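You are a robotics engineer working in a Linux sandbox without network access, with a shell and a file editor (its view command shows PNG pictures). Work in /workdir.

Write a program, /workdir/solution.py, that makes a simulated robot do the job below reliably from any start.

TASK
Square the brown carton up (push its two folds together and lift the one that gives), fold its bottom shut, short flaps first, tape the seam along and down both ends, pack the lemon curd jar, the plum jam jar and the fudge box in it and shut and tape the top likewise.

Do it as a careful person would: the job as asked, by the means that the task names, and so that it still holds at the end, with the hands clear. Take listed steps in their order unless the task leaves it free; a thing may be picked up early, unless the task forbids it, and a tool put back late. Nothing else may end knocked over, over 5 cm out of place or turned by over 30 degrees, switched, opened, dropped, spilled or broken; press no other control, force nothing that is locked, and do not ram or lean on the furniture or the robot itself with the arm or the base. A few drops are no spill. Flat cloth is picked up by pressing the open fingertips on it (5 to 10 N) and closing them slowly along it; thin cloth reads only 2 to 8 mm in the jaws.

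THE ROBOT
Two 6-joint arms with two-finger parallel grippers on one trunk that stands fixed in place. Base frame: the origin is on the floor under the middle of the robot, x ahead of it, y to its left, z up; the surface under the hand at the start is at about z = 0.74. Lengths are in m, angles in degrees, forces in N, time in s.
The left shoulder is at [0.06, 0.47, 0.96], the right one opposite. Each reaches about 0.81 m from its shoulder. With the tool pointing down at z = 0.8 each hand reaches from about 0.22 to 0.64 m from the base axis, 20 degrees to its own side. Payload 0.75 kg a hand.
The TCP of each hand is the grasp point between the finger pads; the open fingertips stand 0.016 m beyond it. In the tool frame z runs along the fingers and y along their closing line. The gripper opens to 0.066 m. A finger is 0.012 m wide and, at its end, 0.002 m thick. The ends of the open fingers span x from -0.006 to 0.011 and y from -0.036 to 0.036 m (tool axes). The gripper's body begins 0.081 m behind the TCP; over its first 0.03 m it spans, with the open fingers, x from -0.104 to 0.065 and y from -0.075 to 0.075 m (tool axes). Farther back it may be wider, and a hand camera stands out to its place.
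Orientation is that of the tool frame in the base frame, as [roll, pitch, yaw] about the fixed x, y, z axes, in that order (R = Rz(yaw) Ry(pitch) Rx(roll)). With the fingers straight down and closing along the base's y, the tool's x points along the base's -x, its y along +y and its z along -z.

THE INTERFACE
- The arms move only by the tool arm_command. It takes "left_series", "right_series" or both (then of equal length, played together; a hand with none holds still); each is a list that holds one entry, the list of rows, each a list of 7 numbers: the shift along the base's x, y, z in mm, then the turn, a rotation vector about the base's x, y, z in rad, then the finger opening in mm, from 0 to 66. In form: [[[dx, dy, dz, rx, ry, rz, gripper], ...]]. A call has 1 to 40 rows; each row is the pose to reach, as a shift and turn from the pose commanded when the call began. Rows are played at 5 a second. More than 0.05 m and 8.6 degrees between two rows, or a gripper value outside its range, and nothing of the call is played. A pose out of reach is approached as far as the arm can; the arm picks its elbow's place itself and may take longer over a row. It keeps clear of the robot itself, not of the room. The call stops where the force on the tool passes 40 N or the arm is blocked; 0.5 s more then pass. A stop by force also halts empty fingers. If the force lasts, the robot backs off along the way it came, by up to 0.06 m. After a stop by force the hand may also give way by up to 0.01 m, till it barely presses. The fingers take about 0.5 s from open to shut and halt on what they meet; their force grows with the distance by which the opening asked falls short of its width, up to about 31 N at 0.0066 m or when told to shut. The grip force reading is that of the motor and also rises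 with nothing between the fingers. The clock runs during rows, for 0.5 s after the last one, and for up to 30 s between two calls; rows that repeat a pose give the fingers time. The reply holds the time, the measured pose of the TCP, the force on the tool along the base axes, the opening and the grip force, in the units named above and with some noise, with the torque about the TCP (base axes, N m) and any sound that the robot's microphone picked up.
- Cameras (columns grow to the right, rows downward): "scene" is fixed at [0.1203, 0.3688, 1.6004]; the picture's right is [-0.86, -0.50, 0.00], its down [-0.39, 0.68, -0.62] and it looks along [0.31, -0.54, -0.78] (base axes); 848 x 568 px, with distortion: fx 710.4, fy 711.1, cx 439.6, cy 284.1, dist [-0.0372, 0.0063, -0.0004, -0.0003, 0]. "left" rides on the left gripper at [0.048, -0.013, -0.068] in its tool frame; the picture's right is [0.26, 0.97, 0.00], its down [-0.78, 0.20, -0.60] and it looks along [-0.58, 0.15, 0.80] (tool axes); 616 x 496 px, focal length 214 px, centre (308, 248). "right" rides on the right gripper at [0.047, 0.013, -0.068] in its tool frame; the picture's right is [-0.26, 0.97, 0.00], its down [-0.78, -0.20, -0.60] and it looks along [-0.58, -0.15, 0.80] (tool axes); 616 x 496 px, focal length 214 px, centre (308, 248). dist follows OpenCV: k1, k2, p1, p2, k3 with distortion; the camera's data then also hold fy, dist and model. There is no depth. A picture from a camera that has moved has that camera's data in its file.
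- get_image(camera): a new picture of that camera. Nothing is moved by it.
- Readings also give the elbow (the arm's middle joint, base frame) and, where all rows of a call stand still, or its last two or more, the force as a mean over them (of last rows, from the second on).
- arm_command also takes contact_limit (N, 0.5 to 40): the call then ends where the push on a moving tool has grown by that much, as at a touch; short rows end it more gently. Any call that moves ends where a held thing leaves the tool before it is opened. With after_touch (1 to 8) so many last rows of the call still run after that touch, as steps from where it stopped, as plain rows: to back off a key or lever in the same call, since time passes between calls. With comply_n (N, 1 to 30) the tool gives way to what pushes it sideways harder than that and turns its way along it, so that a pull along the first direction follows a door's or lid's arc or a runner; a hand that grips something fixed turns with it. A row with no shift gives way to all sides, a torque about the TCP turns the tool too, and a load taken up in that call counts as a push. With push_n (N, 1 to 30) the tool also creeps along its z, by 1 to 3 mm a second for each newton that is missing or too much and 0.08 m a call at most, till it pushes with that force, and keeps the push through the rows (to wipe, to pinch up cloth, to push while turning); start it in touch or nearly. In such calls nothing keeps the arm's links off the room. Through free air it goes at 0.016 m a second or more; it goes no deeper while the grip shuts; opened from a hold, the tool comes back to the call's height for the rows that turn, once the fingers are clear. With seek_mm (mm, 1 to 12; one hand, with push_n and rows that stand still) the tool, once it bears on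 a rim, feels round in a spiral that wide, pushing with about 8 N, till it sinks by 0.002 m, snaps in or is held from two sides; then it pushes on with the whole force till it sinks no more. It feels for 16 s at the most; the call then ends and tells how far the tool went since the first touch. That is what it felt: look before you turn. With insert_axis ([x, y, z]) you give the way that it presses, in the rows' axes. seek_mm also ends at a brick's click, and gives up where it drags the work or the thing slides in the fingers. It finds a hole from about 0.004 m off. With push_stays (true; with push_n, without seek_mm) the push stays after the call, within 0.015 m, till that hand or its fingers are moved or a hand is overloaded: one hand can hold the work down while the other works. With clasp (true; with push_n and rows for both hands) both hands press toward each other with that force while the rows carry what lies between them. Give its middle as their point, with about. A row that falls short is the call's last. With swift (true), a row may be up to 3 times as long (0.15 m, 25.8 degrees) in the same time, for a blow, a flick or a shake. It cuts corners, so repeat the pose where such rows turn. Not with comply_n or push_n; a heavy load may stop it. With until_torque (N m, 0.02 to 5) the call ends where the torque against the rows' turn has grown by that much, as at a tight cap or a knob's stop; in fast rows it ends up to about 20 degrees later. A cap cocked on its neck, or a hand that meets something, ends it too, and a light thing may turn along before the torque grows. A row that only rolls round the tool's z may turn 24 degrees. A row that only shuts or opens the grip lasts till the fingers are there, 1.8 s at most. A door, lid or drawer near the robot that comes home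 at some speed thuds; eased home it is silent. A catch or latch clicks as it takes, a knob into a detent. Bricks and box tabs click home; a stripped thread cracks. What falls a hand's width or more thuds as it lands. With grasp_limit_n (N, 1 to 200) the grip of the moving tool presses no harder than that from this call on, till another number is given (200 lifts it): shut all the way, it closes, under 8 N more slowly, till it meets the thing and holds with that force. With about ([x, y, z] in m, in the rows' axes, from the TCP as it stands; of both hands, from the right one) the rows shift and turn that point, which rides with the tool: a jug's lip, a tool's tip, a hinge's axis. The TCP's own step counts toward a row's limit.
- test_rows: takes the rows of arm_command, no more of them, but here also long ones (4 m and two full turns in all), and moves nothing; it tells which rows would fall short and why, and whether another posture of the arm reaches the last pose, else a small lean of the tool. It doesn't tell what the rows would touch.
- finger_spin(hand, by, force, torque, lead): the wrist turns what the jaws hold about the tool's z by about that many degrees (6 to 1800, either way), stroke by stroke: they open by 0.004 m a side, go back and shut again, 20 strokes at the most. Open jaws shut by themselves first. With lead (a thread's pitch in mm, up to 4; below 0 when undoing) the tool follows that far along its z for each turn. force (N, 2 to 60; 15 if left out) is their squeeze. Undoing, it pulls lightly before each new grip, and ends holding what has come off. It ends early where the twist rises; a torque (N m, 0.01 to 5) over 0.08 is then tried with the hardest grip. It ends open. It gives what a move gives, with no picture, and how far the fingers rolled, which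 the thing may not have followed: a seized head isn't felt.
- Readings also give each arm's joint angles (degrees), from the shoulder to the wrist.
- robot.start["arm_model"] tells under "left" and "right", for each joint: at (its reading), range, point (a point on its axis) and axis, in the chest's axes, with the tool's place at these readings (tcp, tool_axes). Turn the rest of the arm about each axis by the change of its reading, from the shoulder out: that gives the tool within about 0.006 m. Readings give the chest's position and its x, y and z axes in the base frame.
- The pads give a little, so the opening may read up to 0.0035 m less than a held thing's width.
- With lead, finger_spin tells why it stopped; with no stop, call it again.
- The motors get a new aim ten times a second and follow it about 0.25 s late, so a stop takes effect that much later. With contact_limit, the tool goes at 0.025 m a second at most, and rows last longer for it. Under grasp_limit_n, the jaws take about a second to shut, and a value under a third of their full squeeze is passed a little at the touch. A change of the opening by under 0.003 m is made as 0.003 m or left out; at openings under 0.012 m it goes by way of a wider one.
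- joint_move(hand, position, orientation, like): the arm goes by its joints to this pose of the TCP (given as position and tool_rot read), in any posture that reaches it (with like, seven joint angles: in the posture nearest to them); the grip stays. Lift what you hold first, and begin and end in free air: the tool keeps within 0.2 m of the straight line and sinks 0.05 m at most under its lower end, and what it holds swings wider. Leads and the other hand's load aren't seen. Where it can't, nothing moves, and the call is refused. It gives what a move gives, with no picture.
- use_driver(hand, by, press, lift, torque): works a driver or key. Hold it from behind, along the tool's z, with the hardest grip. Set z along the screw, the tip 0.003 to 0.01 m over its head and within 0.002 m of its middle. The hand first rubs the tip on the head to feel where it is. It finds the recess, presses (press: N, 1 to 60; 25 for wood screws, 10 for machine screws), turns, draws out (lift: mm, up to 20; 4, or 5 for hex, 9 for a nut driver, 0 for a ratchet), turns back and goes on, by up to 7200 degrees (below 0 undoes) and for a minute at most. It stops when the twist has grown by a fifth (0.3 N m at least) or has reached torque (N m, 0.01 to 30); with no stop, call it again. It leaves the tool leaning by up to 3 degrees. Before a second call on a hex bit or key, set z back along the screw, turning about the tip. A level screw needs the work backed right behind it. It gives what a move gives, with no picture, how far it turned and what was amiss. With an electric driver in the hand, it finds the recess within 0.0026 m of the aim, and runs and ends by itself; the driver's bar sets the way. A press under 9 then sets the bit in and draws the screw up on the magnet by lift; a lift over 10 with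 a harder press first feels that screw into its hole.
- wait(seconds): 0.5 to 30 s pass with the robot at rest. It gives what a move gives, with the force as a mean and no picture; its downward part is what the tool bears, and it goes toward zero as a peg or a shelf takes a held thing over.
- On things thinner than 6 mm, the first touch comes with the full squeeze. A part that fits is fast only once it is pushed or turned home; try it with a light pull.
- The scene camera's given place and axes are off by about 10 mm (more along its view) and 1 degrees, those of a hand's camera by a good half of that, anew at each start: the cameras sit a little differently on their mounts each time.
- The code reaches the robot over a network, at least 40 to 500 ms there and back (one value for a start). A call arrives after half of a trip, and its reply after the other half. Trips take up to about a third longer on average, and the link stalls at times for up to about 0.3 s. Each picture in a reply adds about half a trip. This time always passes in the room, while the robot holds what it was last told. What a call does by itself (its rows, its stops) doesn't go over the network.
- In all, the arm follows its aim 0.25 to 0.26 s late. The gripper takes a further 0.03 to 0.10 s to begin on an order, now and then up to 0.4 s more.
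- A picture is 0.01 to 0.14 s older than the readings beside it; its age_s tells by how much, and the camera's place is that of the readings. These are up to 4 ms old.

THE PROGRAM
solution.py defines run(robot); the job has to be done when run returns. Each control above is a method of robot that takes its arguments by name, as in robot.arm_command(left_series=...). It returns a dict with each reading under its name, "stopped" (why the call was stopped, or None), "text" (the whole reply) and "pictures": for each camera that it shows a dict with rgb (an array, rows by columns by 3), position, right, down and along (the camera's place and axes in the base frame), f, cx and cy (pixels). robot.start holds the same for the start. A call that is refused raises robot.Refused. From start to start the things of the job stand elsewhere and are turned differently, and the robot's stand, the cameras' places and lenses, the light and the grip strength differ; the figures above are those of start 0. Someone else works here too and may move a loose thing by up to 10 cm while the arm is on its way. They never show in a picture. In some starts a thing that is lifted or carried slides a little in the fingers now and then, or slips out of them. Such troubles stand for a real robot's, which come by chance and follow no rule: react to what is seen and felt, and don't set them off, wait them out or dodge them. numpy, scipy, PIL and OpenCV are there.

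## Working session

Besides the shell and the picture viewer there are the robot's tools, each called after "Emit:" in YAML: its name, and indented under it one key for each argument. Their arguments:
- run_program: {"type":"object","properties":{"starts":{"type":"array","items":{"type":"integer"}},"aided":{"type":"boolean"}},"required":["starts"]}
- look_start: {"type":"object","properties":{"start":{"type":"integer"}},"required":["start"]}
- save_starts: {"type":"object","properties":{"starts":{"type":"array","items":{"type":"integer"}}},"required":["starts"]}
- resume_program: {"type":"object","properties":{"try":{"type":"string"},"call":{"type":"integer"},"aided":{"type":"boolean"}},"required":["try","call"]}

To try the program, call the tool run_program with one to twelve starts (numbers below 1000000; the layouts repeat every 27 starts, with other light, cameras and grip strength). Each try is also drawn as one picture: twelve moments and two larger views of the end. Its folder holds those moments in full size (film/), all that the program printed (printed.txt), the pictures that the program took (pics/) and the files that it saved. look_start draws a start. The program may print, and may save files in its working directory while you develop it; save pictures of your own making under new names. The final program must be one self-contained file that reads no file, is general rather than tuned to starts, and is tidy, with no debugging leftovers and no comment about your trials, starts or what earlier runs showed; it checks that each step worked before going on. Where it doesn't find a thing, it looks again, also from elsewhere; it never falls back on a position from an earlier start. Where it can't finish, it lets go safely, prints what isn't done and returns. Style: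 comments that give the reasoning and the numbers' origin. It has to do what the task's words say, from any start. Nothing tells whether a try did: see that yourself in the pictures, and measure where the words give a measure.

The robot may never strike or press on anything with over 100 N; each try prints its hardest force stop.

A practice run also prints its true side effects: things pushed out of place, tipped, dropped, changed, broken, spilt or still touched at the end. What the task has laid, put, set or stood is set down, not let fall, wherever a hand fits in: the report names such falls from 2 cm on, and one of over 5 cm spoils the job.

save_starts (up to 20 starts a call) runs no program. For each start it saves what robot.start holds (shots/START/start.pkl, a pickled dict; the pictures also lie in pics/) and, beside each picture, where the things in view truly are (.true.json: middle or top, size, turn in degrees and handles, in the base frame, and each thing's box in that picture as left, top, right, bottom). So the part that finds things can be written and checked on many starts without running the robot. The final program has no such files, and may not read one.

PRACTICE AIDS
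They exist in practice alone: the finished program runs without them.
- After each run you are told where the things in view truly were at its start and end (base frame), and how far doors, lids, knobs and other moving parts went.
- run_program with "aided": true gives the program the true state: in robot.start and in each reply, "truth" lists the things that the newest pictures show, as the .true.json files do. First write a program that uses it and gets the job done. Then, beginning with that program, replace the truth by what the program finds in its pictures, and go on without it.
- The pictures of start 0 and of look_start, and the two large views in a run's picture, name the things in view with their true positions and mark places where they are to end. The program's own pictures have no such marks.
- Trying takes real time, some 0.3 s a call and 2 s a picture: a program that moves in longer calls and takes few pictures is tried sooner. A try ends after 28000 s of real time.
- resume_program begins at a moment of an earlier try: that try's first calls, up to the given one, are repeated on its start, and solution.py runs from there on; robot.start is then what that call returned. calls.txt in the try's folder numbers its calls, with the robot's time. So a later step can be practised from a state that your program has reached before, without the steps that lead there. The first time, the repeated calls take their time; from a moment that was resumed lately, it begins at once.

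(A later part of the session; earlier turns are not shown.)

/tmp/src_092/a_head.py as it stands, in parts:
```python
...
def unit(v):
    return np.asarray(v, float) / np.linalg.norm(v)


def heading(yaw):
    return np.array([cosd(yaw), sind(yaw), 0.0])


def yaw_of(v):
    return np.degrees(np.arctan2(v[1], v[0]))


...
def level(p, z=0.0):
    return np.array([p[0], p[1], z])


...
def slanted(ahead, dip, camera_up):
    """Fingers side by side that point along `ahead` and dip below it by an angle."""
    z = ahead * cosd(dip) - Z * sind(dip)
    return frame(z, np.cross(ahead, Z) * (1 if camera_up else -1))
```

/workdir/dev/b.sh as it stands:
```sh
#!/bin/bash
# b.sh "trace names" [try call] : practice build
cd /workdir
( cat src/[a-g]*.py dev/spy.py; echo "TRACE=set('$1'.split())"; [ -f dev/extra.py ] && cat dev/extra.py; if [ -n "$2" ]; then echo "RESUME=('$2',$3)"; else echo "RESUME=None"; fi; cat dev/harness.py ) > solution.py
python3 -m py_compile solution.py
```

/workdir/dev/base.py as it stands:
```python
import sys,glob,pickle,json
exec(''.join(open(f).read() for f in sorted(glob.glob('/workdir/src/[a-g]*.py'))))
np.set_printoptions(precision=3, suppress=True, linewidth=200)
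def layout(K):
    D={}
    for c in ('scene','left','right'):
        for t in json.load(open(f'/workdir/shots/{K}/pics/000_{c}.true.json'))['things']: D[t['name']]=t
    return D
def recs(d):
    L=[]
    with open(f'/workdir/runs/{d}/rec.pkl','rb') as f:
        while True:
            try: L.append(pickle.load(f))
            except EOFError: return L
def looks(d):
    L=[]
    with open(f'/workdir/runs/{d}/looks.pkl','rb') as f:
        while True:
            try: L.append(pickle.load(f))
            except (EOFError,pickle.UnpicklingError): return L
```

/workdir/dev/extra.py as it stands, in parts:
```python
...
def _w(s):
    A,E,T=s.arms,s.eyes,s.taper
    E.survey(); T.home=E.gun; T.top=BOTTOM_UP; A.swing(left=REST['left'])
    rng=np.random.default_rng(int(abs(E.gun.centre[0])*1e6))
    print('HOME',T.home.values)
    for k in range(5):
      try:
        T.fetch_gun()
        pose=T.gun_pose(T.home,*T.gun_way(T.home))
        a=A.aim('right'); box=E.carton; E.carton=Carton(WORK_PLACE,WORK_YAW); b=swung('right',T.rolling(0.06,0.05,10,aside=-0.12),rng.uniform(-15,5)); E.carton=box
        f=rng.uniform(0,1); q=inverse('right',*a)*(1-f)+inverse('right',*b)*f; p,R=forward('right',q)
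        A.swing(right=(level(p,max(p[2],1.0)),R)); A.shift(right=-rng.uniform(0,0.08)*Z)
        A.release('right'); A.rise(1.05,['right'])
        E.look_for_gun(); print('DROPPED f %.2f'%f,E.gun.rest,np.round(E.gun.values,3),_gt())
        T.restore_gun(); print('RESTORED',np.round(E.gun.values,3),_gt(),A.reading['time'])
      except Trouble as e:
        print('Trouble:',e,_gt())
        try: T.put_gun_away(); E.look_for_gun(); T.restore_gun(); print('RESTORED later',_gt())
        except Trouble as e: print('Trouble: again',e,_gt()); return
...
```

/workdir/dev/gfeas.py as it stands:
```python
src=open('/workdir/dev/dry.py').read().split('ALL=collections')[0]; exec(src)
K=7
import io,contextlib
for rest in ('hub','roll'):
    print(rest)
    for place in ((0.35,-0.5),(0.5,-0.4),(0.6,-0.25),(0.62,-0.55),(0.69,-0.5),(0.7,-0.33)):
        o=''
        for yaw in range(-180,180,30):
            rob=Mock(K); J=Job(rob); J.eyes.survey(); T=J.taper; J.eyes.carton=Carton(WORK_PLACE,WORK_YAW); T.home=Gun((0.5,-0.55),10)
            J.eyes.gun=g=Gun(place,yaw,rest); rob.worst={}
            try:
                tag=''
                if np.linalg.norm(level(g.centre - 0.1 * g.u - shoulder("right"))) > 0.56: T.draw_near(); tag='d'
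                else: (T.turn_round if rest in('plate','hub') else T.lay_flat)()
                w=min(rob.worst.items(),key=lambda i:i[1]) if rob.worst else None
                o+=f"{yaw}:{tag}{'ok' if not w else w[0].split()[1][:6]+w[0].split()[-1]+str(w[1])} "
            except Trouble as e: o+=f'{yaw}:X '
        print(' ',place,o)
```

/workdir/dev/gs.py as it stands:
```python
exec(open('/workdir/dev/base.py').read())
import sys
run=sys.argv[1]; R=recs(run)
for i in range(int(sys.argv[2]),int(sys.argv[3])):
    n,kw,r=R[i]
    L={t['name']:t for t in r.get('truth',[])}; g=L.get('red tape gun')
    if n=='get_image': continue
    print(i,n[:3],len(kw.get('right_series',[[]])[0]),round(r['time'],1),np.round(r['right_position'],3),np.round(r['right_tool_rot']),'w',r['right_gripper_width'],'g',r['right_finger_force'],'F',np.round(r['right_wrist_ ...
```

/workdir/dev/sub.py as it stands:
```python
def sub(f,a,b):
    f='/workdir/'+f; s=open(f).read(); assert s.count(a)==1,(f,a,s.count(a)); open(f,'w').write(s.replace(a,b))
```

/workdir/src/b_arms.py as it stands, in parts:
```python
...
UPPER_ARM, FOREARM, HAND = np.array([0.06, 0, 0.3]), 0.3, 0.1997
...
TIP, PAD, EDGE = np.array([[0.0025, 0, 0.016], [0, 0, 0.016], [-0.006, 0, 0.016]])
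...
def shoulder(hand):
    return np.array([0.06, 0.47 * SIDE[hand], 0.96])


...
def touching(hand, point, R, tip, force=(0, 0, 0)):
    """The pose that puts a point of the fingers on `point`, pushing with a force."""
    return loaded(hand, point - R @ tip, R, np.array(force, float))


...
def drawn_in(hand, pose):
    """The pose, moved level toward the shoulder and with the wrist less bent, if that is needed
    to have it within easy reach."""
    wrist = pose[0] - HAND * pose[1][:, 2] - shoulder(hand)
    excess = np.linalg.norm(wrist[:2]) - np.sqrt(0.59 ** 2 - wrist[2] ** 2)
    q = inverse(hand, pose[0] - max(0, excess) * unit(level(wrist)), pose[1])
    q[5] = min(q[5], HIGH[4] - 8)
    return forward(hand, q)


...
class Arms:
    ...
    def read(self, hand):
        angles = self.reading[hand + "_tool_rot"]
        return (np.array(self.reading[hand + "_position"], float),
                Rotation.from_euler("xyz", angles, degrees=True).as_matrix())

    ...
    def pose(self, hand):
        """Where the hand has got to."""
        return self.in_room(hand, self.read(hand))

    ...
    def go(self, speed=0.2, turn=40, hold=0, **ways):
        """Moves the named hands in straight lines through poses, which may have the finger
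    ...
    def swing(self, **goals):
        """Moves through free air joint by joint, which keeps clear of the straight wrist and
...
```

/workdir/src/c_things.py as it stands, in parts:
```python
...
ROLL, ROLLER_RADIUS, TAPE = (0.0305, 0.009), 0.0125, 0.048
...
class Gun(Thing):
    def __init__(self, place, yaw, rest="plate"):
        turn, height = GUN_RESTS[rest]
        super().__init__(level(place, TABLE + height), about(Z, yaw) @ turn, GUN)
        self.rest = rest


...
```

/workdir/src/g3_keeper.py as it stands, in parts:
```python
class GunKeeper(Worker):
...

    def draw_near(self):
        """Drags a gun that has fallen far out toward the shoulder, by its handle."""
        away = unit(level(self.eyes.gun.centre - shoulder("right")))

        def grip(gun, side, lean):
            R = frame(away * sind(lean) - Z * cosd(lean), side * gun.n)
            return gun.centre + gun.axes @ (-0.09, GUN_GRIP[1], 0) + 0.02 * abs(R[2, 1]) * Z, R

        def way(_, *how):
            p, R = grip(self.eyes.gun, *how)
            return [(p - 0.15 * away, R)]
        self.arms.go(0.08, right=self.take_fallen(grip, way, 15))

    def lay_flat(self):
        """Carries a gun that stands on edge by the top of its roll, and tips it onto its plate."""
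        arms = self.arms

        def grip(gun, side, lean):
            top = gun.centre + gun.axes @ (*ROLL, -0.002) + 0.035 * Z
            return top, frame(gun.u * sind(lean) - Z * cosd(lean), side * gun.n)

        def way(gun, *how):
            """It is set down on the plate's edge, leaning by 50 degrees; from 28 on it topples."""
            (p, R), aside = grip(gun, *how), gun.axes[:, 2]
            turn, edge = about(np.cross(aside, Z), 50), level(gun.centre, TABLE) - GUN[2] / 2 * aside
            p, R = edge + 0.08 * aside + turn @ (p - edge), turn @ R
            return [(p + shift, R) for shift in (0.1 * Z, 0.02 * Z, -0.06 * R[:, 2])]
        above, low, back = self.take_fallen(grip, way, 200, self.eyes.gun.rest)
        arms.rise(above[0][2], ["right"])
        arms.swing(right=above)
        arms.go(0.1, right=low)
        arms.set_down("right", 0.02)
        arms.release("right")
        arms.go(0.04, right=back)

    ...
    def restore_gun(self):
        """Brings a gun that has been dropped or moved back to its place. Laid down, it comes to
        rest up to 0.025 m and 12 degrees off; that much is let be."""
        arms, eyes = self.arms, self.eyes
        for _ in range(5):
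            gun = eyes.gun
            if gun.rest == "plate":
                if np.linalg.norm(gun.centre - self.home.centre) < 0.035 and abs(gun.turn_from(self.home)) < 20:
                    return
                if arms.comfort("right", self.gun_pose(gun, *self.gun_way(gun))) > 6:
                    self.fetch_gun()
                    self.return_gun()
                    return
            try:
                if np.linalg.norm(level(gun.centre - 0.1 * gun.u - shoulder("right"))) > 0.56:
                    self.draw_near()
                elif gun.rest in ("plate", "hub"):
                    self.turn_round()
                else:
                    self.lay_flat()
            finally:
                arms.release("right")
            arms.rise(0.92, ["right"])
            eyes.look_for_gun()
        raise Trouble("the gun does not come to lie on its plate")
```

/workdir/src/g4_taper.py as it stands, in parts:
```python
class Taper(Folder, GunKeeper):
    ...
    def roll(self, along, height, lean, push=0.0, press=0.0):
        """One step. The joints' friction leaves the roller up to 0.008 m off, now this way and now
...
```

```bash
cd /workdir; sed -n 1,75p src/g2_former.py; python3 dev/gs.py 097_start11 20 35
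```

```text
class Former(Worker):
    """Squares the carton up and turns it about."""

    def drag(self, spots, goal):
        """Drags the flat carton under the fingertips' pads, which grip it better than the table
        does. `spots` gives each hand's place on it, from its middle, and the hand's rotation."""
        arms, eyes = self.arms, self.eyes

        def pressing(f, height=0.0, press=0, pull=0):
            flat, poses = eyes.carton, {}
            for hand, (spot, R) in spots.items():
                start = level(flat.centre + spot, TABLE + 3 * CARD + height), R
                (before, _), (point, R) = [flat.toward(goal, g).carry(flat, start) for g in (f - 0.01, f)]
                poses[hand] = (*touching(hand, point, R, PAD, pull * unit(point - before + 1e-9) - press * Z), 66)
            return poses
        arms.swing(**pressing(0, 0.12))
        eyes.box("flat", *spots)
        arms.go(0.12, **pressing(0, 0.015))
        arms.go(0.05, **pressing(0, 0, 6))
        arms.go(0.08, 20, **together([pressing(f, 0, 6, 3) for f in (0.25, 0.5, 0.75, 1)]))
        arms.go(0.1, **{hand: [arms.pose(hand), raised(arms.pose(hand), 0.14)] for hand in spots})
        eyes.carton.move_to(goal.centre, eyes.carton.toward(goal, len(spots) / 2).yaw)
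        eyes.box("flat", *spots, steady=False)

    def slide_flat(self):
        """Brings the flat carton to where it is squared: lying across, with both folds in reach,
        the left one on the table and the right one 0.14 m from the gun's roll, which the hand
        needs. One hand can shift it, but it takes two to turn it."""
        arms, eyes = self.arms, self.eyes
        goal = Thing((0.40, max(-0.11, eyes.gun.centre[1] + 0.4), 0), -90)
        for _ in range(5):
            flat, turn = eyes.carton, goal.turn_from(eyes.carton)
            if np.linalg.norm(goal.centre - flat.centre) < 0.025 and abs(turn) < 8:
                return

            def best(hand, spot, yaws=range(0, 360, 15)):
                """The margin of the hand's best rotation for a spot, and both of those."""
                def margin(R):
                    way = [flat.toward(goal, f).carry(flat, (flat.centre + spot, R)) for f in np.linspace(0, 1, 5)]
                    return arms.comfort(hand, *(raised(pose, TABLE + height) for pose in way for height in (0.02, 0.16)))
                R = max((slanted(heading(yaw), 90 - GRIPPING, True) for yaw in yaws), key=margin)
                return margin(R), spot, R
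            # Both spots lie on the blank, however it is turned, and on the line to the left
            # shoulder. The right hand shows the left one its narrow side.
            line = 120 - turn / 2
            spots = {"left": best("left", 0.115 * heading(line)),
                     "right": best("right", -0.115 * heading(line), (line - 90, line + 90))}
            if min(margin for margin, _, _ in spots.values()) < 5:
                spots = {"right": best("right", 0 * Z)}
                self.make_way("right")
            self.drag({hand: spot[1:] for hand, spot in spots.items()}, goal)
        raise Trouble("the flat carton does not come to where it can be squared")

    def square_up(self, opening):
        """Pushes the two folds together, lifts the right one and takes it well past square,
        since card springs back to about two thirds of the angle that it was folded to.

        The push opens the blank only if it acts within a millimetre or two of both folds' inner
        corners, 0.0035 and 0.009 m above the table. No arm here is that exact, so the table sets
        the heights: the shut left fingertips rest on it, and so does the lower right one, while
        the upper one pushes from a height that the `opening` gives.
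        """
        arms, eyes = self.arms, self.eyes
        upper = TIP + (opening / 2000 + 0.002) * Y

        def stop(point, force=0 * Z):
            return (*touching("left", point, frame(eyes.carton.u * sind(38) - Z * cosd(38), -Z), TIP, force), 0)

        def pusher(point, force=0 * Z, gap=opening, lean=38):
            """The pose that has the upper right fingertip's outer edge at a point."""
            R = frame(-eyes.carton.u * sind(lean) - Z * cosd(lean), Z)
            return (*touching("right", point, R, TIP + (gap / 2000 + 0.002) * Y, force), gap)

20 arm 16 36.9 [ 0.504 -0.496  1.13 ] [-154.   21. -110.] w 0.0218 g 32.3 F [ 8. -1. -2.] ([0.523, -0.531, 1.091], -68.0, 73) []
21 arm 1 37.6 [ 0.504 -0.497  1.124] [-154.   21. -111.] w 0.0218 g 32.1 F [11. -2.  0.] ([0.523, -0.531, 1.085], -68.0, 74) []
22 arm 3 39.2 [ 0.503 -0.497  1.129] [-153.   21. -110.] w 0.0658 g 0.2 F [ 3. -0. -0.] None ['heard: thud']
23 arm 14 42.6 [ 0.317 -0.403  1.117] [ 177.    1. -164.] w 0.0658 g 0.0 F [6. 1. 4.] None []
25 arm 12 45.8 [ 0.336 -0.79   1.113] [ 178.    3. -170.] w 0.0658 g 0.0 F [-6.  8. -6.] None []
27 arm 8 59.4 [ 0.616 -0.787  0.887] [-162.    6. -120.] w 0.0658 g 0.1 F [-13.   8.  -1.] ([0.734, -0.759, 0.767], -167.0, 176) []
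29 arm 3 61.7 [ 0.617 -0.788  0.888] [-161.    6. -120.] w 0.0658 g 0.0 F [-11.   7.  -1.] ([0.734, -0.759, 0.767], -167.0, 176) []
30 arm 3 63.1 [ 0.618 -0.788  0.888] [-161.    6. -120.] w 0.0559 g 0.0 F [-13.   8.  -1.] ([0.734, -0.759, 0.767], -167.0, 176) []
31 arm 3 64.3 [ 0.618 -0.788  0.896] [-161.    6. -120.] w 0.0559 g 0.1 F [-11.   8.  -2.] ([0.734, -0.759, 0.767], -167.0, 176) []
32 arm 20 68.9 [ 0.284 -0.3    1.137] [ 177.    0. -164.] w 0.0658 g 0.2 F [5. 2. 3.] None []
34 arm 14 72.5 [ 0.307 -0.688  1.134] [ 178.    3. -170.] w 0.0658 g 0.1 F [-4.  5. -5.] None []
```

```bash
cd /workdir; python3 - <<'E'
exec(open('dev/sub.py').read())
f='src/g3_keeper.py'
s=open(f).read()
a=s.index('    def draw_near(self):'); b=s.index('    def lay_flat(self):')
s=s[:a]+'''    def draw_near(self):
        """Drags a gun that has fallen far out toward the shoulder, with the pads on its roll."""
        arms, gun = self.arms, self.eyes.gun
        away = unit(level(gun.centre - shoulder("right")))
        top = gun.centre + gun.axes @ (*ROLL, 0) + (0.026 * Z - 0.025 * away if gun.flat else 0.053 * Z)

        def pad(shift, force=0 * Z):
            return (*touching("right", top + shift, slanted(away, 72, True), PAD, force), 0)
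        arms.swing(right=(*drawn_in("right", pad(0.12 * Z)), 0))
        arms.go(0.1, right=pad(0.02 * Z))
        arms.go(0.06, right=[pad(0 * Z, -9 * Z), pad(-0.17 * away, -9 * Z - 5 * away), pad(0.03 * Z - 0.17 * away)])

'''+s[b:]
open(f,'w').write(s)
sub(f,'elif gun.rest in ("plate", "hub"):','elif gun.flat:')
sub('src/c_things.py','        self.rest = rest\n','        self.rest, self.flat = rest, rest in ("plate", "hub")\n')
sub('src/b_arms.py','''    wrist = pose[0] - HAND * pose[1][:, 2] - shoulder(hand)
    excess''','''    wrist = pose[0] - HAND * pose[1][:, 2] - shoulder(hand)
    excess''')
E
python3 dev/gfeas.py | cut -c1-220
sed -i 's/f=rng.uniform(0,1)/f=rng.uniform(0.6,0.85)/; s/level(p,max(p\[2\],1.0))/level(p,1.03)/' dev/extra.py;  bash dev/b.sh "none"
```

```text
hub
  (0.35, -0.5) -180:ok -150:ok -120:ok -90:ok -60:ok -30:ok 0:ok 30:ok 60:ok 90:ok 120:ok 150:ok 
  (0.5, -0.4) -180:ok -150:ok -120:ok -90:ok -60:ok -30:ok 0:ok 30:ok 60:ok 90:ok 120:ok 150:ok 
  (0.6, -0.25) -180:ddraw_nq7-2 -150:ddraw_nq7-4 -120:ddraw_nq7-3 -90:ddraw_nq7-1 -60:ddraw_nq7-1 -30:ok 0:ok 30:ok 60:ok 90:ok 120:ddraw_nq7-1 150:ddraw_nq7-1 
  (0.62, -0.55) -180:ddraw_nq7-4 -150:ddraw_nq7-3 -120:ddraw_nq7-1 -90:ddraw_nq7-1 -60:ok -30:ok 0:ok 30:ok 60:ok 90:ddraw_nq7-1 120:ddraw_nq7-1 150:ddraw_nq7-2 
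  (0.69, -0.5) -180:ddraw_nq7-4 -150:ddraw_nq7-4 -120:ddraw_nq7-2 -90:ddraw_nq7-1 -60:ddraw_nq7-2 -30:ok 0:ok 30:ok 60:ddraw_nq7-3 90:ddraw_nq7-2 120:ddraw_nq7-1 150:ddraw_nq7-2 
  (0.7, -0.33) -180:ddraw_nq7-3 -150:ddraw_nq7-5 -120:ddraw_nq7-3 -90:ddraw_nq7-2 -60:ddraw_nq7-2 -30:ddraw_nq7-2 0:ok 30:X 60:X 90:ddraw_nq7-2 120:ddraw_nq7-2 150:ddraw_nq7-2 
roll
  (0.35, -0.5) -180:ok -150:ok -120:ok -90:ok -60:ok -30:ok 0:ok 30:ok 60:ok 90:ok 120:ok 150:ok 
  (0.5, -0.4) -180:ok -150:ok -120:ok -90:ok -60:ok -30:ok 0:ok 30:ok 60:ok 90:ok 120:ok 150:ok 
  (0.6, -0.25) -180:ddraw_nq7-3 -150:ddraw_nq7-4 -120:ddraw_nq7-3 -90:ddraw_nq7-1 -60:ddraw_nq7-1 -30:ok 0:ok 30:ok 60:ok 90:ok 120:ddraw_nq7-1 150:ddraw_nq7-2 
  (0.62, -0.55) -180:ddraw_nq7-4 -150:ddraw_nq7-2 -120:ddraw_nq7-1 -90:ddraw_nq7-1 -60:ok -30:ok 0:ok 30:ok 60:ok 90:ddraw_nq7-1 120:ddraw_nq7-2 150:ddraw_nq7-3 
  (0.69, -0.5) -180:ddraw_nq7-5 -150:ddraw_nq7-3 -120:ddraw_nq7-2 -90:ddraw_nq7-2 -60:X -30:ok 0:ok 30:ok 60:X 90:ddraw_nq7-2 120:ddraw_nq7-2 150:ddraw_nq7-3 
  (0.7, -0.33) -180:ddraw_nq7-4 -150:ddraw_nq7-4 -120:ddraw_nq7-3 -90:X -60:X -30:X 0:ok 30:X 60:X 90:X 120:X 150:ddraw_nq7-3 
```

```bash
cd /workdir; python3 - <<'E'
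exec(open('dev/sub.py').read())
f='src/g3_keeper.py'
sub(f,'''        def pad(shift, force=0 * Z):
            return (*touching("right", top + shift, slanted(away, 72, True), PAD, force), 0)''','''        R = slanted(heading(yaw_of(away) + 15), 72, True)    # the skew keeps the last joint off its limit

        def pad(shift, force=0 * Z):
            return (*touching("right", top + shift, R, PAD, force), 0)''')
sub(f,'''0.053 * Z)

        R =''','''0.053 * Z)
        R =''')
E
python3 dev/gfeas.py | cut -c1-220;  bash dev/b.sh "none"
```

```text
hub
  (0.35, -0.5) -180:ok -150:ok -120:ok -90:ok -60:ok -30:ok 0:ok 30:ok 60:ok 90:ok 120:ok 150:ok 
  (0.5, -0.4) -180:ok -150:ok -120:ok -90:ok -60:ok -30:ok 0:ok 30:ok 60:ok 90:ok 120:ok 150:ok 
  (0.6, -0.25) -180:dok -150:dok -120:dok -90:dok -60:dok -30:ok 0:ok 30:ok 60:ok 90:ok 120:dok 150:dok 
  (0.62, -0.55) -180:dok -150:dok -120:dok -90:dok -60:ok -30:ok 0:ok 30:ok 60:ok 90:dok 120:dok 150:dok 
  (0.69, -0.5) -180:dok -150:dok -120:dok -90:dok -60:dok -30:ok 0:ok 30:ok 60:dok 90:dok 120:dok 150:dok 
  (0.7, -0.33) -180:dok -150:dok -120:dok -90:dok -60:dok -30:dok 0:ok 30:X 60:X 90:dok 120:dok 150:dok 
roll
  (0.35, -0.5) -180:ok -150:ok -120:ok -90:ok -60:ok -30:ok 0:ok 30:ok 60:ok 90:ok 120:ok 150:ok 
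  (0.5, -0.4) -180:ok -150:ok -120:ok -90:ok -60:ok -30:ok 0:ok 30:ok 60:ok 90:ok 120:ok 150:ok 
  (0.6, -0.25) -180:dok -150:dok -120:dok -90:dok -60:dok -30:ok 0:ok 30:ok 60:ok 90:ok 120:dok 150:dok 
  (0.62, -0.55) -180:dok -150:dok -120:dok -90:dok -60:ok -30:ok 0:ok 30:ok 60:ok 90:dok 120:dok 150:dok 
  (0.69, -0.5) -180:dok -150:dok -120:dok -90:X -60:X -30:ok 0:ok 30:ok 60:X 90:dok 120:dok 150:dok 
  (0.7, -0.33) -180:dok -150:dok -120:X -90:X -60:X -30:X 0:ok 30:X 60:X 90:X 120:X 150:dok 
```

Emit:
run_program:
  starts: [23,11,3]
  aided: true

```text
start 23: the program ran to its end; ended at 92 s after 36 calls; force stops 0; side effects: none; picture: runs/098_start23/film.png
truly, at the start (base frame, m): brown carton middle [0.398, -0.055, 0.742], turned -103.0 degrees; lemon curd jar middle [0.295, 0.125, 0.772], turned 153.0 degrees; brown carton inside top [0.357, -0.046, 0.818], turned -103.0 degrees; plum jam jar middle [0.435, 0.204, 0.772], turned -59.0 degrees; fudge box middle [0.546, 0.124, 0.757], turned -6.0 degrees; brown carton left bottom flap middle [0.325, -0.007, 0.748], turned to 0.0 degrees (shut 90.0, open 0.0); brown carton left wall middle [0.405, -0.026, 0.748], turned to 2.0 degrees (shut 90.0, open 0.0); brown carton front bottom flap middle [0.314, -0.035, 0.742], turned to 0.0 degrees (shut 90.0, open 0.0); brown carton back bottom flap middle [0.279, -0.181, 0.751], turned to 0.0 degrees (shut 90.0, open 0.0); brown carton right bottom flap middle [0.276, -0.211, 0.744], turned to -0.0 degrees (shut 90.0, open 0.0); brown carton left top flap middle [0.485, -0.045, 0.748], turned to 0.0 degrees (shut 90.0, open 0.0); brown carton back wall middle [0.363, -0.201, 0.751], turned to 178.0 degrees (shut 90.0, open 0.0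); brown carton right wall middle [0.356, -0.231, 0.744], turned to 2.0 degrees (shut 90.0, open 0.0); brown carton front top flap middle [0.482, -0.075, 0.742], turned to 0.0 degrees (shut 90.0, open 0.0); brown carton back top flap middle [0.447, -0.221, 0.751], turned to 0.0 degrees (shut 90.0, open 0.0); brown carton right top flap middle [0.436, -0.25, 0.744], turned to -0.0 degrees (shut 90.0, open 0.0)
truly, at the end (base frame, m): lemon curd jar middle [0.295, 0.125, 0.772], turned 153.0 degrees; plum jam jar middle [0.435, 0.204, 0.772], turned -59.0 degrees; fudge box middle [0.546, 0.124, 0.757], turned -6.0 degrees
truly, parts that move: brown carton left bottom flap turns from 90 (shut) to 0 (open) degrees: 0 at the start, 0 to 0 on the way, 0 at the end; brown carton left wall turns from 90 (shut) to 0 (open) degrees: 2 at the start, 2 to 2 on the way, 2 at the end; brown carton front bottom flap turns from 90 (shut) to 0 (open) degrees: 0 at the start, 0 to 0 on the way, 0 at the end; brown carton back bottom flap turns from 90 (shut) to 0 (open) degrees: 0 at the start, 0 to 0 on the way, 0 at the end; brown carton right bottom flap turns from 90 (shut) to 0 (open) degrees: -0 at the start, -0 to -0 on the way, -0 at the end; brown carton left top flap turns from 90 (shut) to 0 (open) degrees: 0 at the start, 0 to 0 on the way, 0 at the end; brown carton back wall turns from 90 (shut) to 0 (open) degrees: 178 at the start, 178 to 178 on the way, 178 at the end; brown carton right wall turns from 90 (shut) to 0 (open) degrees: 2 at the start, 2 to 2 on the way, 2 at the end

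start 11: the program ran to its end; ended at 264 s after 114 calls; force stops 0; side effects: none; picture: runs/098_start11/film.png
truly, at the start (base frame, m): brown carton middle [0.494, -0.057, 0.742], turned -88.0 degrees; lemon curd jar middle [0.336, 0.157, 0.772], turned 67.0 degrees; brown carton inside top [0.452, -0.058, 0.818], turned -88.0 degrees; plum jam jar middle [0.69, 0.217, 0.772], turned 40.0 degrees; fudge box middle [0.558, 0.223, 0.757], turned 90.0 degrees; brown carton left bottom flap middle [0.411, -0.029, 0.748], turned to 0.0 degrees (shut 90.0, open 0.0); brown carton front bottom flap middle [0.408, -0.06, 0.742], turned to 0.0 degrees (shut 90.0, open 0.0); brown carton back bottom flap middle [0.413, -0.209, 0.751], turned to 0.0 degrees (shut 90.0, open 0.0); brown carton left wall middle [0.493, -0.027, 0.748], turned to 2.0 degrees (shut 90.0, open 0.0); brown carton right bottom flap middle [0.418, -0.239, 0.744], turned to -0.0 degrees (shut 90.0, open 0.0); brown carton back wall middle [0.499, -0.207, 0.751], turned to 178.0 degrees (shut 90.0, open 0.0); brown carton left top flap middle [0.576, -0.024, 0.748], turned to 0.0 degrees (shut 90.0, open 0.0); brown carton right wall middle [0.5, -0.237, 0.744], turned to 2.0 degrees (shut 90.0, open 0.0); brown carton front top flap middle [0.581, -0.054, 0.742], turned to 0.0 degrees (shut 90.0, open 0.0); brown carton back top flap middle [0.586, -0.204, 0.751], turned to 0.0 degrees (shut 90.0, open 0.0)
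truly, at the end (base frame, m): brown carton middle [0.492, -0.057, 0.742], turned -87.0 degrees; lemon curd jar middle [0.336, 0.157, 0.772], turned 67.0 degrees; brown carton inside top [0.45, -0.059, 0.818], turned -87.0 degrees; plum jam jar middle [0.69, 0.217, 0.772], turned 40.0 degrees; fudge box middle [0.558, 0.223, 0.757], turned 90.0 degrees; brown carton right wall middle [0.502, -0.237, 0.744], turned to 2.0 degrees (shut 90.0, open 0.0); red tape gun middle [0.43, -0.438, 0.767], turned -129.0 degrees; brown carton back wall middle [0.5, -0.207, 0.751], turned to 178.0 degrees (shut 90.0, open 0.0); brown carton right top flap middle [0.584, -0.232, 0.744], turned to -0.1 degrees (shut 90.0, open 0.0); brown carton right bottom flap middle [0.419, -0.241, 0.744], turned to 0.2 degrees (shut 90.0, open 0.0); brown carton back top flap middle [0.586, -0.202, 0.751], turned to 0.5 degrees (shut 90.0, open 0.0); brown carton back bottom flap middle [0.414, -0.211, 0.751], turned to 0.1 degrees (shut 90.0, open 0.0); brown carton front top flap middle [0.578, -0.052, 0.742], turned to 0.1 degrees (shut 90.0, open 0.0); brown carton front bottom flap middle [0.406, -0.062, 0.742], turned to 0.0 degrees (shut 90.0, open 0.0); brown carton left wall middle [0.49, -0.027, 0.748], turned to 2.0 degrees (shut 90.0, open 0.0); brown carton left top flap middle [0.573, -0.023, 0.748], turned to 0.1 degrees (shut 90.0, open 0.0)
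truly, parts that move: brown carton left bottom flap turns from 90 (shut) to 0 (open) degrees: 0 at the start, 0 to 0.1 on the way, 0.1 at the end; brown carton front bottom flap turns from 90 (shut) to 0 (open) degrees: 0 at the start, 0 to 0 on the way, 0 at the end; brown carton back bottom flap turns from 90 (shut) to 0 (open) degrees: 0 at the start, 0 to 0.1 on the way, 0.1 at the end; brown carton left wall turns from 90 (shut) to 0 (open) degrees: 2 at the start, 2 to 2 on the way, 2 at the end; brown carton right bottom flap turns from 90 (shut) to 0 (open) degrees: -0 at the start, -0 to 0.2 on the way, 0.2 at the end; brown carton back wall turns from 90 (shut) to 0 (open) degrees: 178 at the start, 178 to 178 on the way, 178 at the end; brown carton left top flap turns from 90 (shut) to 0 (open) degrees: 0 at the start, 0 to 0.1 on the way, 0.1 at the end; brown carton right wall turns from 90 (shut) to 0 (open) degrees: 2 at the start, 2 to 2 on the way, 2 at the end

start 3: the program ran to its end; ended at 297 s after 167 calls; force stops 0; side effects: none; picture: runs/098_start3/film.png
truly, at the start (base frame, m): lemon curd jar middle [0.385, -0.052, 0.772], turned -82.0 degrees; brown carton inside top [0.468, -0.268, 0.818], turned -95.0 degrees; plum jam jar middle [0.503, 0.044, 0.772], turned -117.0 degrees; fudge box middle [0.31, 0.05, 0.757], turned 42.0 degrees; brown carton back bottom flap middle [0.41, -0.413, 0.751], turned to 0.0 degrees (shut 90.0, open 0.0); brown carton right bottom flap middle [0.411, -0.444, 0.744], turned to -0.0 degrees (shut 90.0, open 0.0); brown carton back wall middle [0.496, -0.421, 0.751], turned to 178.0 degrees (shut 90.0, open 0.0); brown carton front bottom flap middle [0.424, -0.264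, 0.742], turned to 0.0 degrees (shut 90.0, open 0.0); brown carton right wall middle [0.493, -0.451, 0.744], turned to 2.0 degrees (shut 90.0, open 0.0); brown carton left bottom flap middle [0.43, -0.234, 0.748], turned to 0.0 degrees (shut 90.0, open 0.0); brown carton left wall middle [0.512, -0.242, 0.748], turned to 2.0 degrees (shut 90.0, open 0.0); brown carton back top flap middle [0.582, -0.429, 0.751], turned to 0.0 degrees (shut 90.0, open 0.0); brown carton right top flap middle [0.575, -0.459, 0.744], turned to -0.0 degrees (shut 90.0, open 0.0); brown carton front top flap middle [0.596, -0.28, 0.742], turned to 0.0 degrees (shut 90.0, open 0.0); red tape gun middle [0.468, -0.609, 0.769], turned -2.0 degrees; brown carton left top flap middle [0.594, -0.25, 0.748], turned to 0.0 degrees (shut 90.0, open 0.0)
truly, at the end (base frame, m): brown carton inside top [0.468, -0.25, 0.822], turned -97.0 degrees; plum jam jar middle [0.503, 0.044, 0.772], turned -117.0 degrees
truly, parts that move: brown carton back bottom flap turns from 90 (shut) to 0 (open) degrees: 0 at the start, 0 to 0.1 on the way, 0 at the end; brown carton right bottom flap turns from 90 (shut) to 0 (open) degrees: -0 at the start, -0 to 0.3 on the way, 0.3 at the end; brown carton back wall turns from 90 (shut) to 0 (open) degrees: 178 at the start, 178 to 178 on the way, 178 at the end; brown carton front bottom flap turns from 90 (shut) to 0 (open) degrees: 0 at the start, 0 to 0.4 on the way, 0.4 at the end; brown carton right wall turns from 90 (shut) to 0 (open) degrees: 2 at the start, 2 to 2 on the way, 2 at the end; brown carton left bottom flap turns from 90 (shut) to 0 (open) degrees: 0 at the start, 0 to 0.1 on the way, 0 at the end; brown carton left wall turns from 90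 (shut) to 0 (open) degrees: 2 at the start, 2 to 2 on the way, 2 at the end; brown carton back top flap turns from 90 (shut) to 0 (open) degrees: 0 at the start, 0 to 0.1 on the way, 0.1 at the end
```

```bash
cd /workdir; for k in 23 11 3; do echo == $k; grep -a "HOME\|DROPPED\|RESTORED\|Trouble" runs/098_start$k/out.txt | cut -c1-200; done; python3 dev/gs.py 098_start23 20 36 | cut -c1-200;  python3 dev/gs.py 098_start11 20 114 | cut -c1-170 | awk 'NR%2==1' | head -50
```

```text
== 23
HOME (np.float64(0.4575958640291764), np.float64(-0.46282052499106346), np.float64(-11.640623838818941))
DROPPED f 0.78 roll [   0.723   -0.49  -138.618] None
Trouble: the right hand cannot reach [ 0.69 -0.51  0.98] None
Trouble: again the right hand cannot reach [ 0.7  -0.5   0.98] None
== 11
HOME (np.float64(0.5404809599474923), np.float64(-0.48836575898249796), np.float64(-13.313040163532468))
DROPPED f 0.62 hub [  0.718  -0.386 -51.427] None
RESTORED [  0.537  -0.49  -13.707] ([0.539, -0.485, 0.769], -14.0, 0) 156.7
DROPPED f 0.85 hub [   0.572   -0.424 -125.95 ] None
Trouble: the gun is not to be seen ([0.43, -0.438, 0.767], -129.0, 176)
Trouble: again the gun is not to be seen ([0.43, -0.438, 0.767], -129.0, 176)
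== 3
HOME (np.float64(0.47791309646216046), np.float64(-0.5838483635475887), np.float64(-3.774957005638353))
Trouble: stopped in row 5 (right hand): the held thing left the tool; the commanded pose is now the measured one ([0.451, -0.612, 0.769], -4.0, 0)
RESTORED later ([0.451, -0.612, 0.769], -4.0, 0)
DROPPED f 0.66 roll [ 0.462 -0.545 72.182] ([0.455, -0.555, 0.795], 74.0, 90)
RESTORED [ 0.473 -0.581 -3.985] ([0.467, -0.586, 0.77], -3.0, 1) 180.8
Trouble: stopped in row 4 (right hand): the held thing left the tool; the commanded pose is now the measured one ([0.372, -0.645, 0.769], 18.0, 0)
RESTORED later ([0.471, -0.589, 0.769], -3.0, 0)
Trouble: the gun is not to be seen None
Trouble: again the gun is not to be seen None
20 arm 4 41.9 [ 0.399 -0.476  1.033] [176. -35.  -8.] w 0.0218 g 32.0 F [ 1.  1. -8.] ([0.449, -0.468, 1.028], -13.0, 15) []
22 arm 14 46.3 [ 0.466 -0.493  1.024] [-150.   20. -113.] w 0.0218 g 32.8 F [-8.  2. -7.] ([0.484, -0.529, 0.994], -66.0, 76) []
23 arm 2 47.6 [ 0.471 -0.493  0.989] [-150.   20. -113.] w 0.0218 g 32.6 F [ 0.  1. -1.] ([0.488, -0.529, 0.96], -65.0, 77) []
24 arm 3 49.3 [ 0.471 -0.493  0.989] [-149.   20. -112.] w 0.0659 g 0.1 F [-1.  2. -1.] ([0.72, -0.481, 0.789], -138.0, 90) []
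25 arm 3 50.8 [ 0.47  -0.494  1.042] [-150.   20. -112.] w 0.0659 g 0.1 F [ 1. -0. -4.] ([0.72, -0.481, 0.789], -138.0, 90) []
26 arm 12 54.1 [ 0.309 -0.408  1.111] [ 178.   -2. -161.] w 0.0659 g 0.0 F [ 1.  1. -3.] None []
28 arm 12 58.0 [ 0.329 -0.786  1.113] [ 177.    0. -167.] w 0.0659 g 0.1 F [-5.  6. -6.] None []
30 arm 3 70.0 [ 0.33  -0.787  1.113] [ 177.    0. -167.] w 0.0659 g 0.0 F [-3.  3. -2.] None []
31 arm 3 71.7 [ 0.33  -0.786  1.113] [ 177.    0. -167.] w 0.0561 g 0.0 F [-5.  6. -5.] None []
32 arm 16 75.9 [ 0.279 -0.308  1.135] [ 179.   -2. -162.] w 0.0659 g 0.1 F [5. 3. 4.] None []
34 arm 14 80.2 [ 0.299 -0.687  1.134] [ 177.    0. -167.] w 0.0659 g 0.1 F [-4.  4. -5.] None []
20 arm 12 36.3 [ 0.503 -0.469  1.024] [-153.   12.  -94.] w 0.0218 g 32.2 F [10. -0. -3.] ([0.532, -0.504, 0.99], -60.0, 64) []
22 arm 3 39.1 [ 0.502 -0.472  0.973] [-151.   11.  -94.] w 0.066 g 0.1 F [ 3. -0.  1.] ([0.735, -0.376, 0.767], -54.0, 176) []
24 arm 16 44.1 [ 0.315 -0.404  1.111] [ 177.    0. -164.] w 0.066 g 0.0 F [ 1.  0. -4.] None []
28 arm 38 65.0 [ 0.686 -0.42   0.93 ] [-179.  -18.   22.] w 0.0 g 25.6 F [-7. -1. -0.] ([0.735, -0.376, 0.767], -54.0, 176) []
30 arm 25 72.4 [ 0.53  -0.443  0.83 ] [-179.  -17.   20.] w 0.0 g 26.0 F [-1.  0. -5.] ([0.67, -0.396, 0.791], -77.0, 90) []
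32 arm 3 75.3 [ 0.533 -0.443  0.913] [-179.  -17.   21.] w 0.066 g 0.1 F [-1.  0. -4.] ([0.67, -0.396, 0.791], -77.0, 90) []
35 arm 14 84.2 [ 0.306 -0.69   1.134] [ 178.    3. -169.] w 0.066 g 0.1 F [-5.  4. -6.] None []
38 arm 6 104.0 [ 0.661 -0.433  0.889] [-179.  -19.   21.] w 0.0 g 25.1 F [ 2. -0.  3.] ([0.67, -0.396, 0.791], -77.0, 90) []
40 arm 3 111.2 [ 0.49  -0.455  0.889] [-179.  -17.   20.] w 0.0656 g 0.2 F [-1.  0. -4.] ([0.617, -0.404, 0.769], -99.0, 0) []
42 arm 24 117.9 [ 0.283 -0.353  1.112] [ 177.   -0. -165.] w 0.0656 g 0.1 F [-0. -0. -5.] None []
46 arm 14 125.1 [ 0.592 -0.355  0.914] [178.  -7. -98.] w 0.0554 g 0.0 F [-15.  -4.  -2.] ([0.617, -0.404, 0.769], -99.0, 0) []
50 arm 2 127.9 [ 0.6   -0.356  0.796] [ 178.   -8. -100.] w 0.0554 g 0.0 F [-12.  -3.   3.] ([0.617, -0.404, 0.769], -99.0, 0) []
52 arm 3 129.9 [ 0.607 -0.355  0.768] [ 178.   -8. -100.] w 0.0554 g 0.1 F [-0.  0.  2.] ([0.617, -0.404, 0.769], -99.0, 0) []
54 arm 3 133.7 [ 0.602 -0.358  0.759] [ 178.   -8. -100.] w 0.022 g 13.3 F [-2. -1.  0.] ([0.615, -0.404, 0.769], -98.0, 0) []
56 arm 3 136.5 [ 0.596 -0.357  0.881] [176.  -4. -99.] w 0.0218 g 16.3 F [ 2.  1. -8.] ([0.605, -0.405, 0.858], -103.0, 41) []
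58 arm 5 139.3 [ 0.604 -0.359  1.04 ] [ 177.   22. -100.] w 0.0218 g 32.5 F [ 3. -0. -2.] ([0.613, -0.392, 0.996], -106.0, 66) []
61 arm 18 144.9 [ 0.492 -0.491  1.039] [-179.  -12.  -14.] w 0.0218 g 32.1 F [11. -1. -2.] ([0.544, -0.487, 1.021], -15.0, 35) []
63 arm 4 148.5 [ 0.49  -0.494  0.777] [-180.  -14.  -15.] w 0.022 g 32.9 F [ 2. -0.  2.] ([0.541, -0.485, 0.781], -14.0, 6) []
65 arm 1 150.0 [ 0.49  -0.494  0.765] [-180.  -14.  -15.] w 0.022 g 32.8 F [-0. -0.  3.] ([0.54, -0.485, 0.771], -14.0, 2) []
67 arm 1 151.6 [ 0.493 -0.495  0.761] [-180.  -15.  -15.] w 0.022 g 33.0 F [-7.  1. 20.] ([0.542, -0.485, 0.769], -13.0, 0) []
69 arm 3 153.9 [ 0.488 -0.494  0.761] [-180.  -14.  -15.] w 0.0499 g 0.1 F [ 4. -1. -2.] ([0.539, -0.485, 0.769], -14.0, 0) []
71 arm 4 156.7 [ 0.486 -0.493  0.91 ] [-180.  -13.  -15.] w 0.0499 g 0.0 F [-1. -0. -5.] ([0.539, -0.485, 0.769], -14.0, 0) []
75 arm 4 159.8 [ 0.488 -0.494  0.816] [-179.  -15.  -16.] w 0.0559 g 0.2 F [1. 0. 3.] ([0.539, -0.485, 0.769], -14.0, 0) []
78 arm 1 161.8 [ 0.49  -0.495  0.801] [-180.  -15.  -16.] w 0.0559 g 0.0 F [-7.  0.  1.] ([0.539, -0.485, 0.769], -14.0, 0) []
80 arm 3 165.9 [ 0.493 -0.495  0.767] [-180.  -15.  -16.] w 0.022 g 13.4 F [-4.  0.  3.] ([0.539, -0.485, 0.769], -14.0, 0) []
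82 arm 4 169.0 [ 0.481 -0.493  0.895] [-180.  -12.  -15.] w 0.022 g 17.0 F [ -0.  -0. -10.] ([0.526, -0.486, 0.869], -16.0, 39) []
84 arm 3 171.4 [ 0.487 -0.492  1.035] [-179.  -12.  -15.] w 0.0218 g 32.2 F [ 0.  0. -8.] ([0.533, -0.486, 1.009], -16.0, 39) []
87 arm 3 176.9 [ 0.496 -0.452  0.964] [-155.   31. -117.] w 0.0218 g 32.6 F [ 1.  0. -0.] ([0.513, -0.477, 0.923], -59.0, 83) []
89 arm 6 180.1 [ 0.496 -0.451  1.05 ] [-156.   30. -116.] w 0.066 g 0.1 F [ 2. -1. -4.] ([0.583, -0.423, 0.767], -127.0, 176) []
92 arm 12 186.2 [ 0.334 -0.791  1.115] [ 178.    3. -170.] w 0.066 g 0.1 F [-6.  7. -6.] None []
95 arm 6 204.5 [ 0.522 -0.448  0.839] [-180.  -19.   18.] w 0.0 g 23.6 F [3. 0. 3.] ([0.583, -0.423, 0.767], -127.0, 176) []
97 arm 3 211.3 [ 0.349 -0.463  0.843] [-180.  -18.   18.] w 0.066 g 0.0 F [-1.  1. -6.] ([0.43, -0.438, 0.767], -129.0, 176) []
99 arm 22 217.5 [ 0.279 -0.305  1.136] [ 177.    0. -165.] w 0.066 g 0.1 F [-4. -3. -5.] ([0.43, -0.438, 0.767], -129.0, 176) []
103 arm 17 235.3 [ 0.508 -0.35   0.895] [-180.   -1.   52.] w 0.066 g 0.1 F [-0.  1.  3.] ([0.43, -0.438, 0.767], -129.0, 176) []
106 arm 3 239.0 [ 0.509 -0.35   0.893] [-180.   -2.   52.] w 0.0561 g 0.0 F [2. 2. 2.] ([0.43, -0.438, 0.767], -129.0, 176) []
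108 arm 22 245.2 [ 0.284 -0.353  1.118] [ 177.    1. -165.] w 0.066 g 0.0 F [6. 2. 3.] ([0.43, -0.438, 0.767], -129.0, 176) []
112 arm 17 261.1 [ 0.512 -0.347  0.895] [-180.   -1.   52.] w 0.066 g 0.1 F [-0.  0.  3.] ([0.43, -0.438, 0.767], -129.0, 176) []
```

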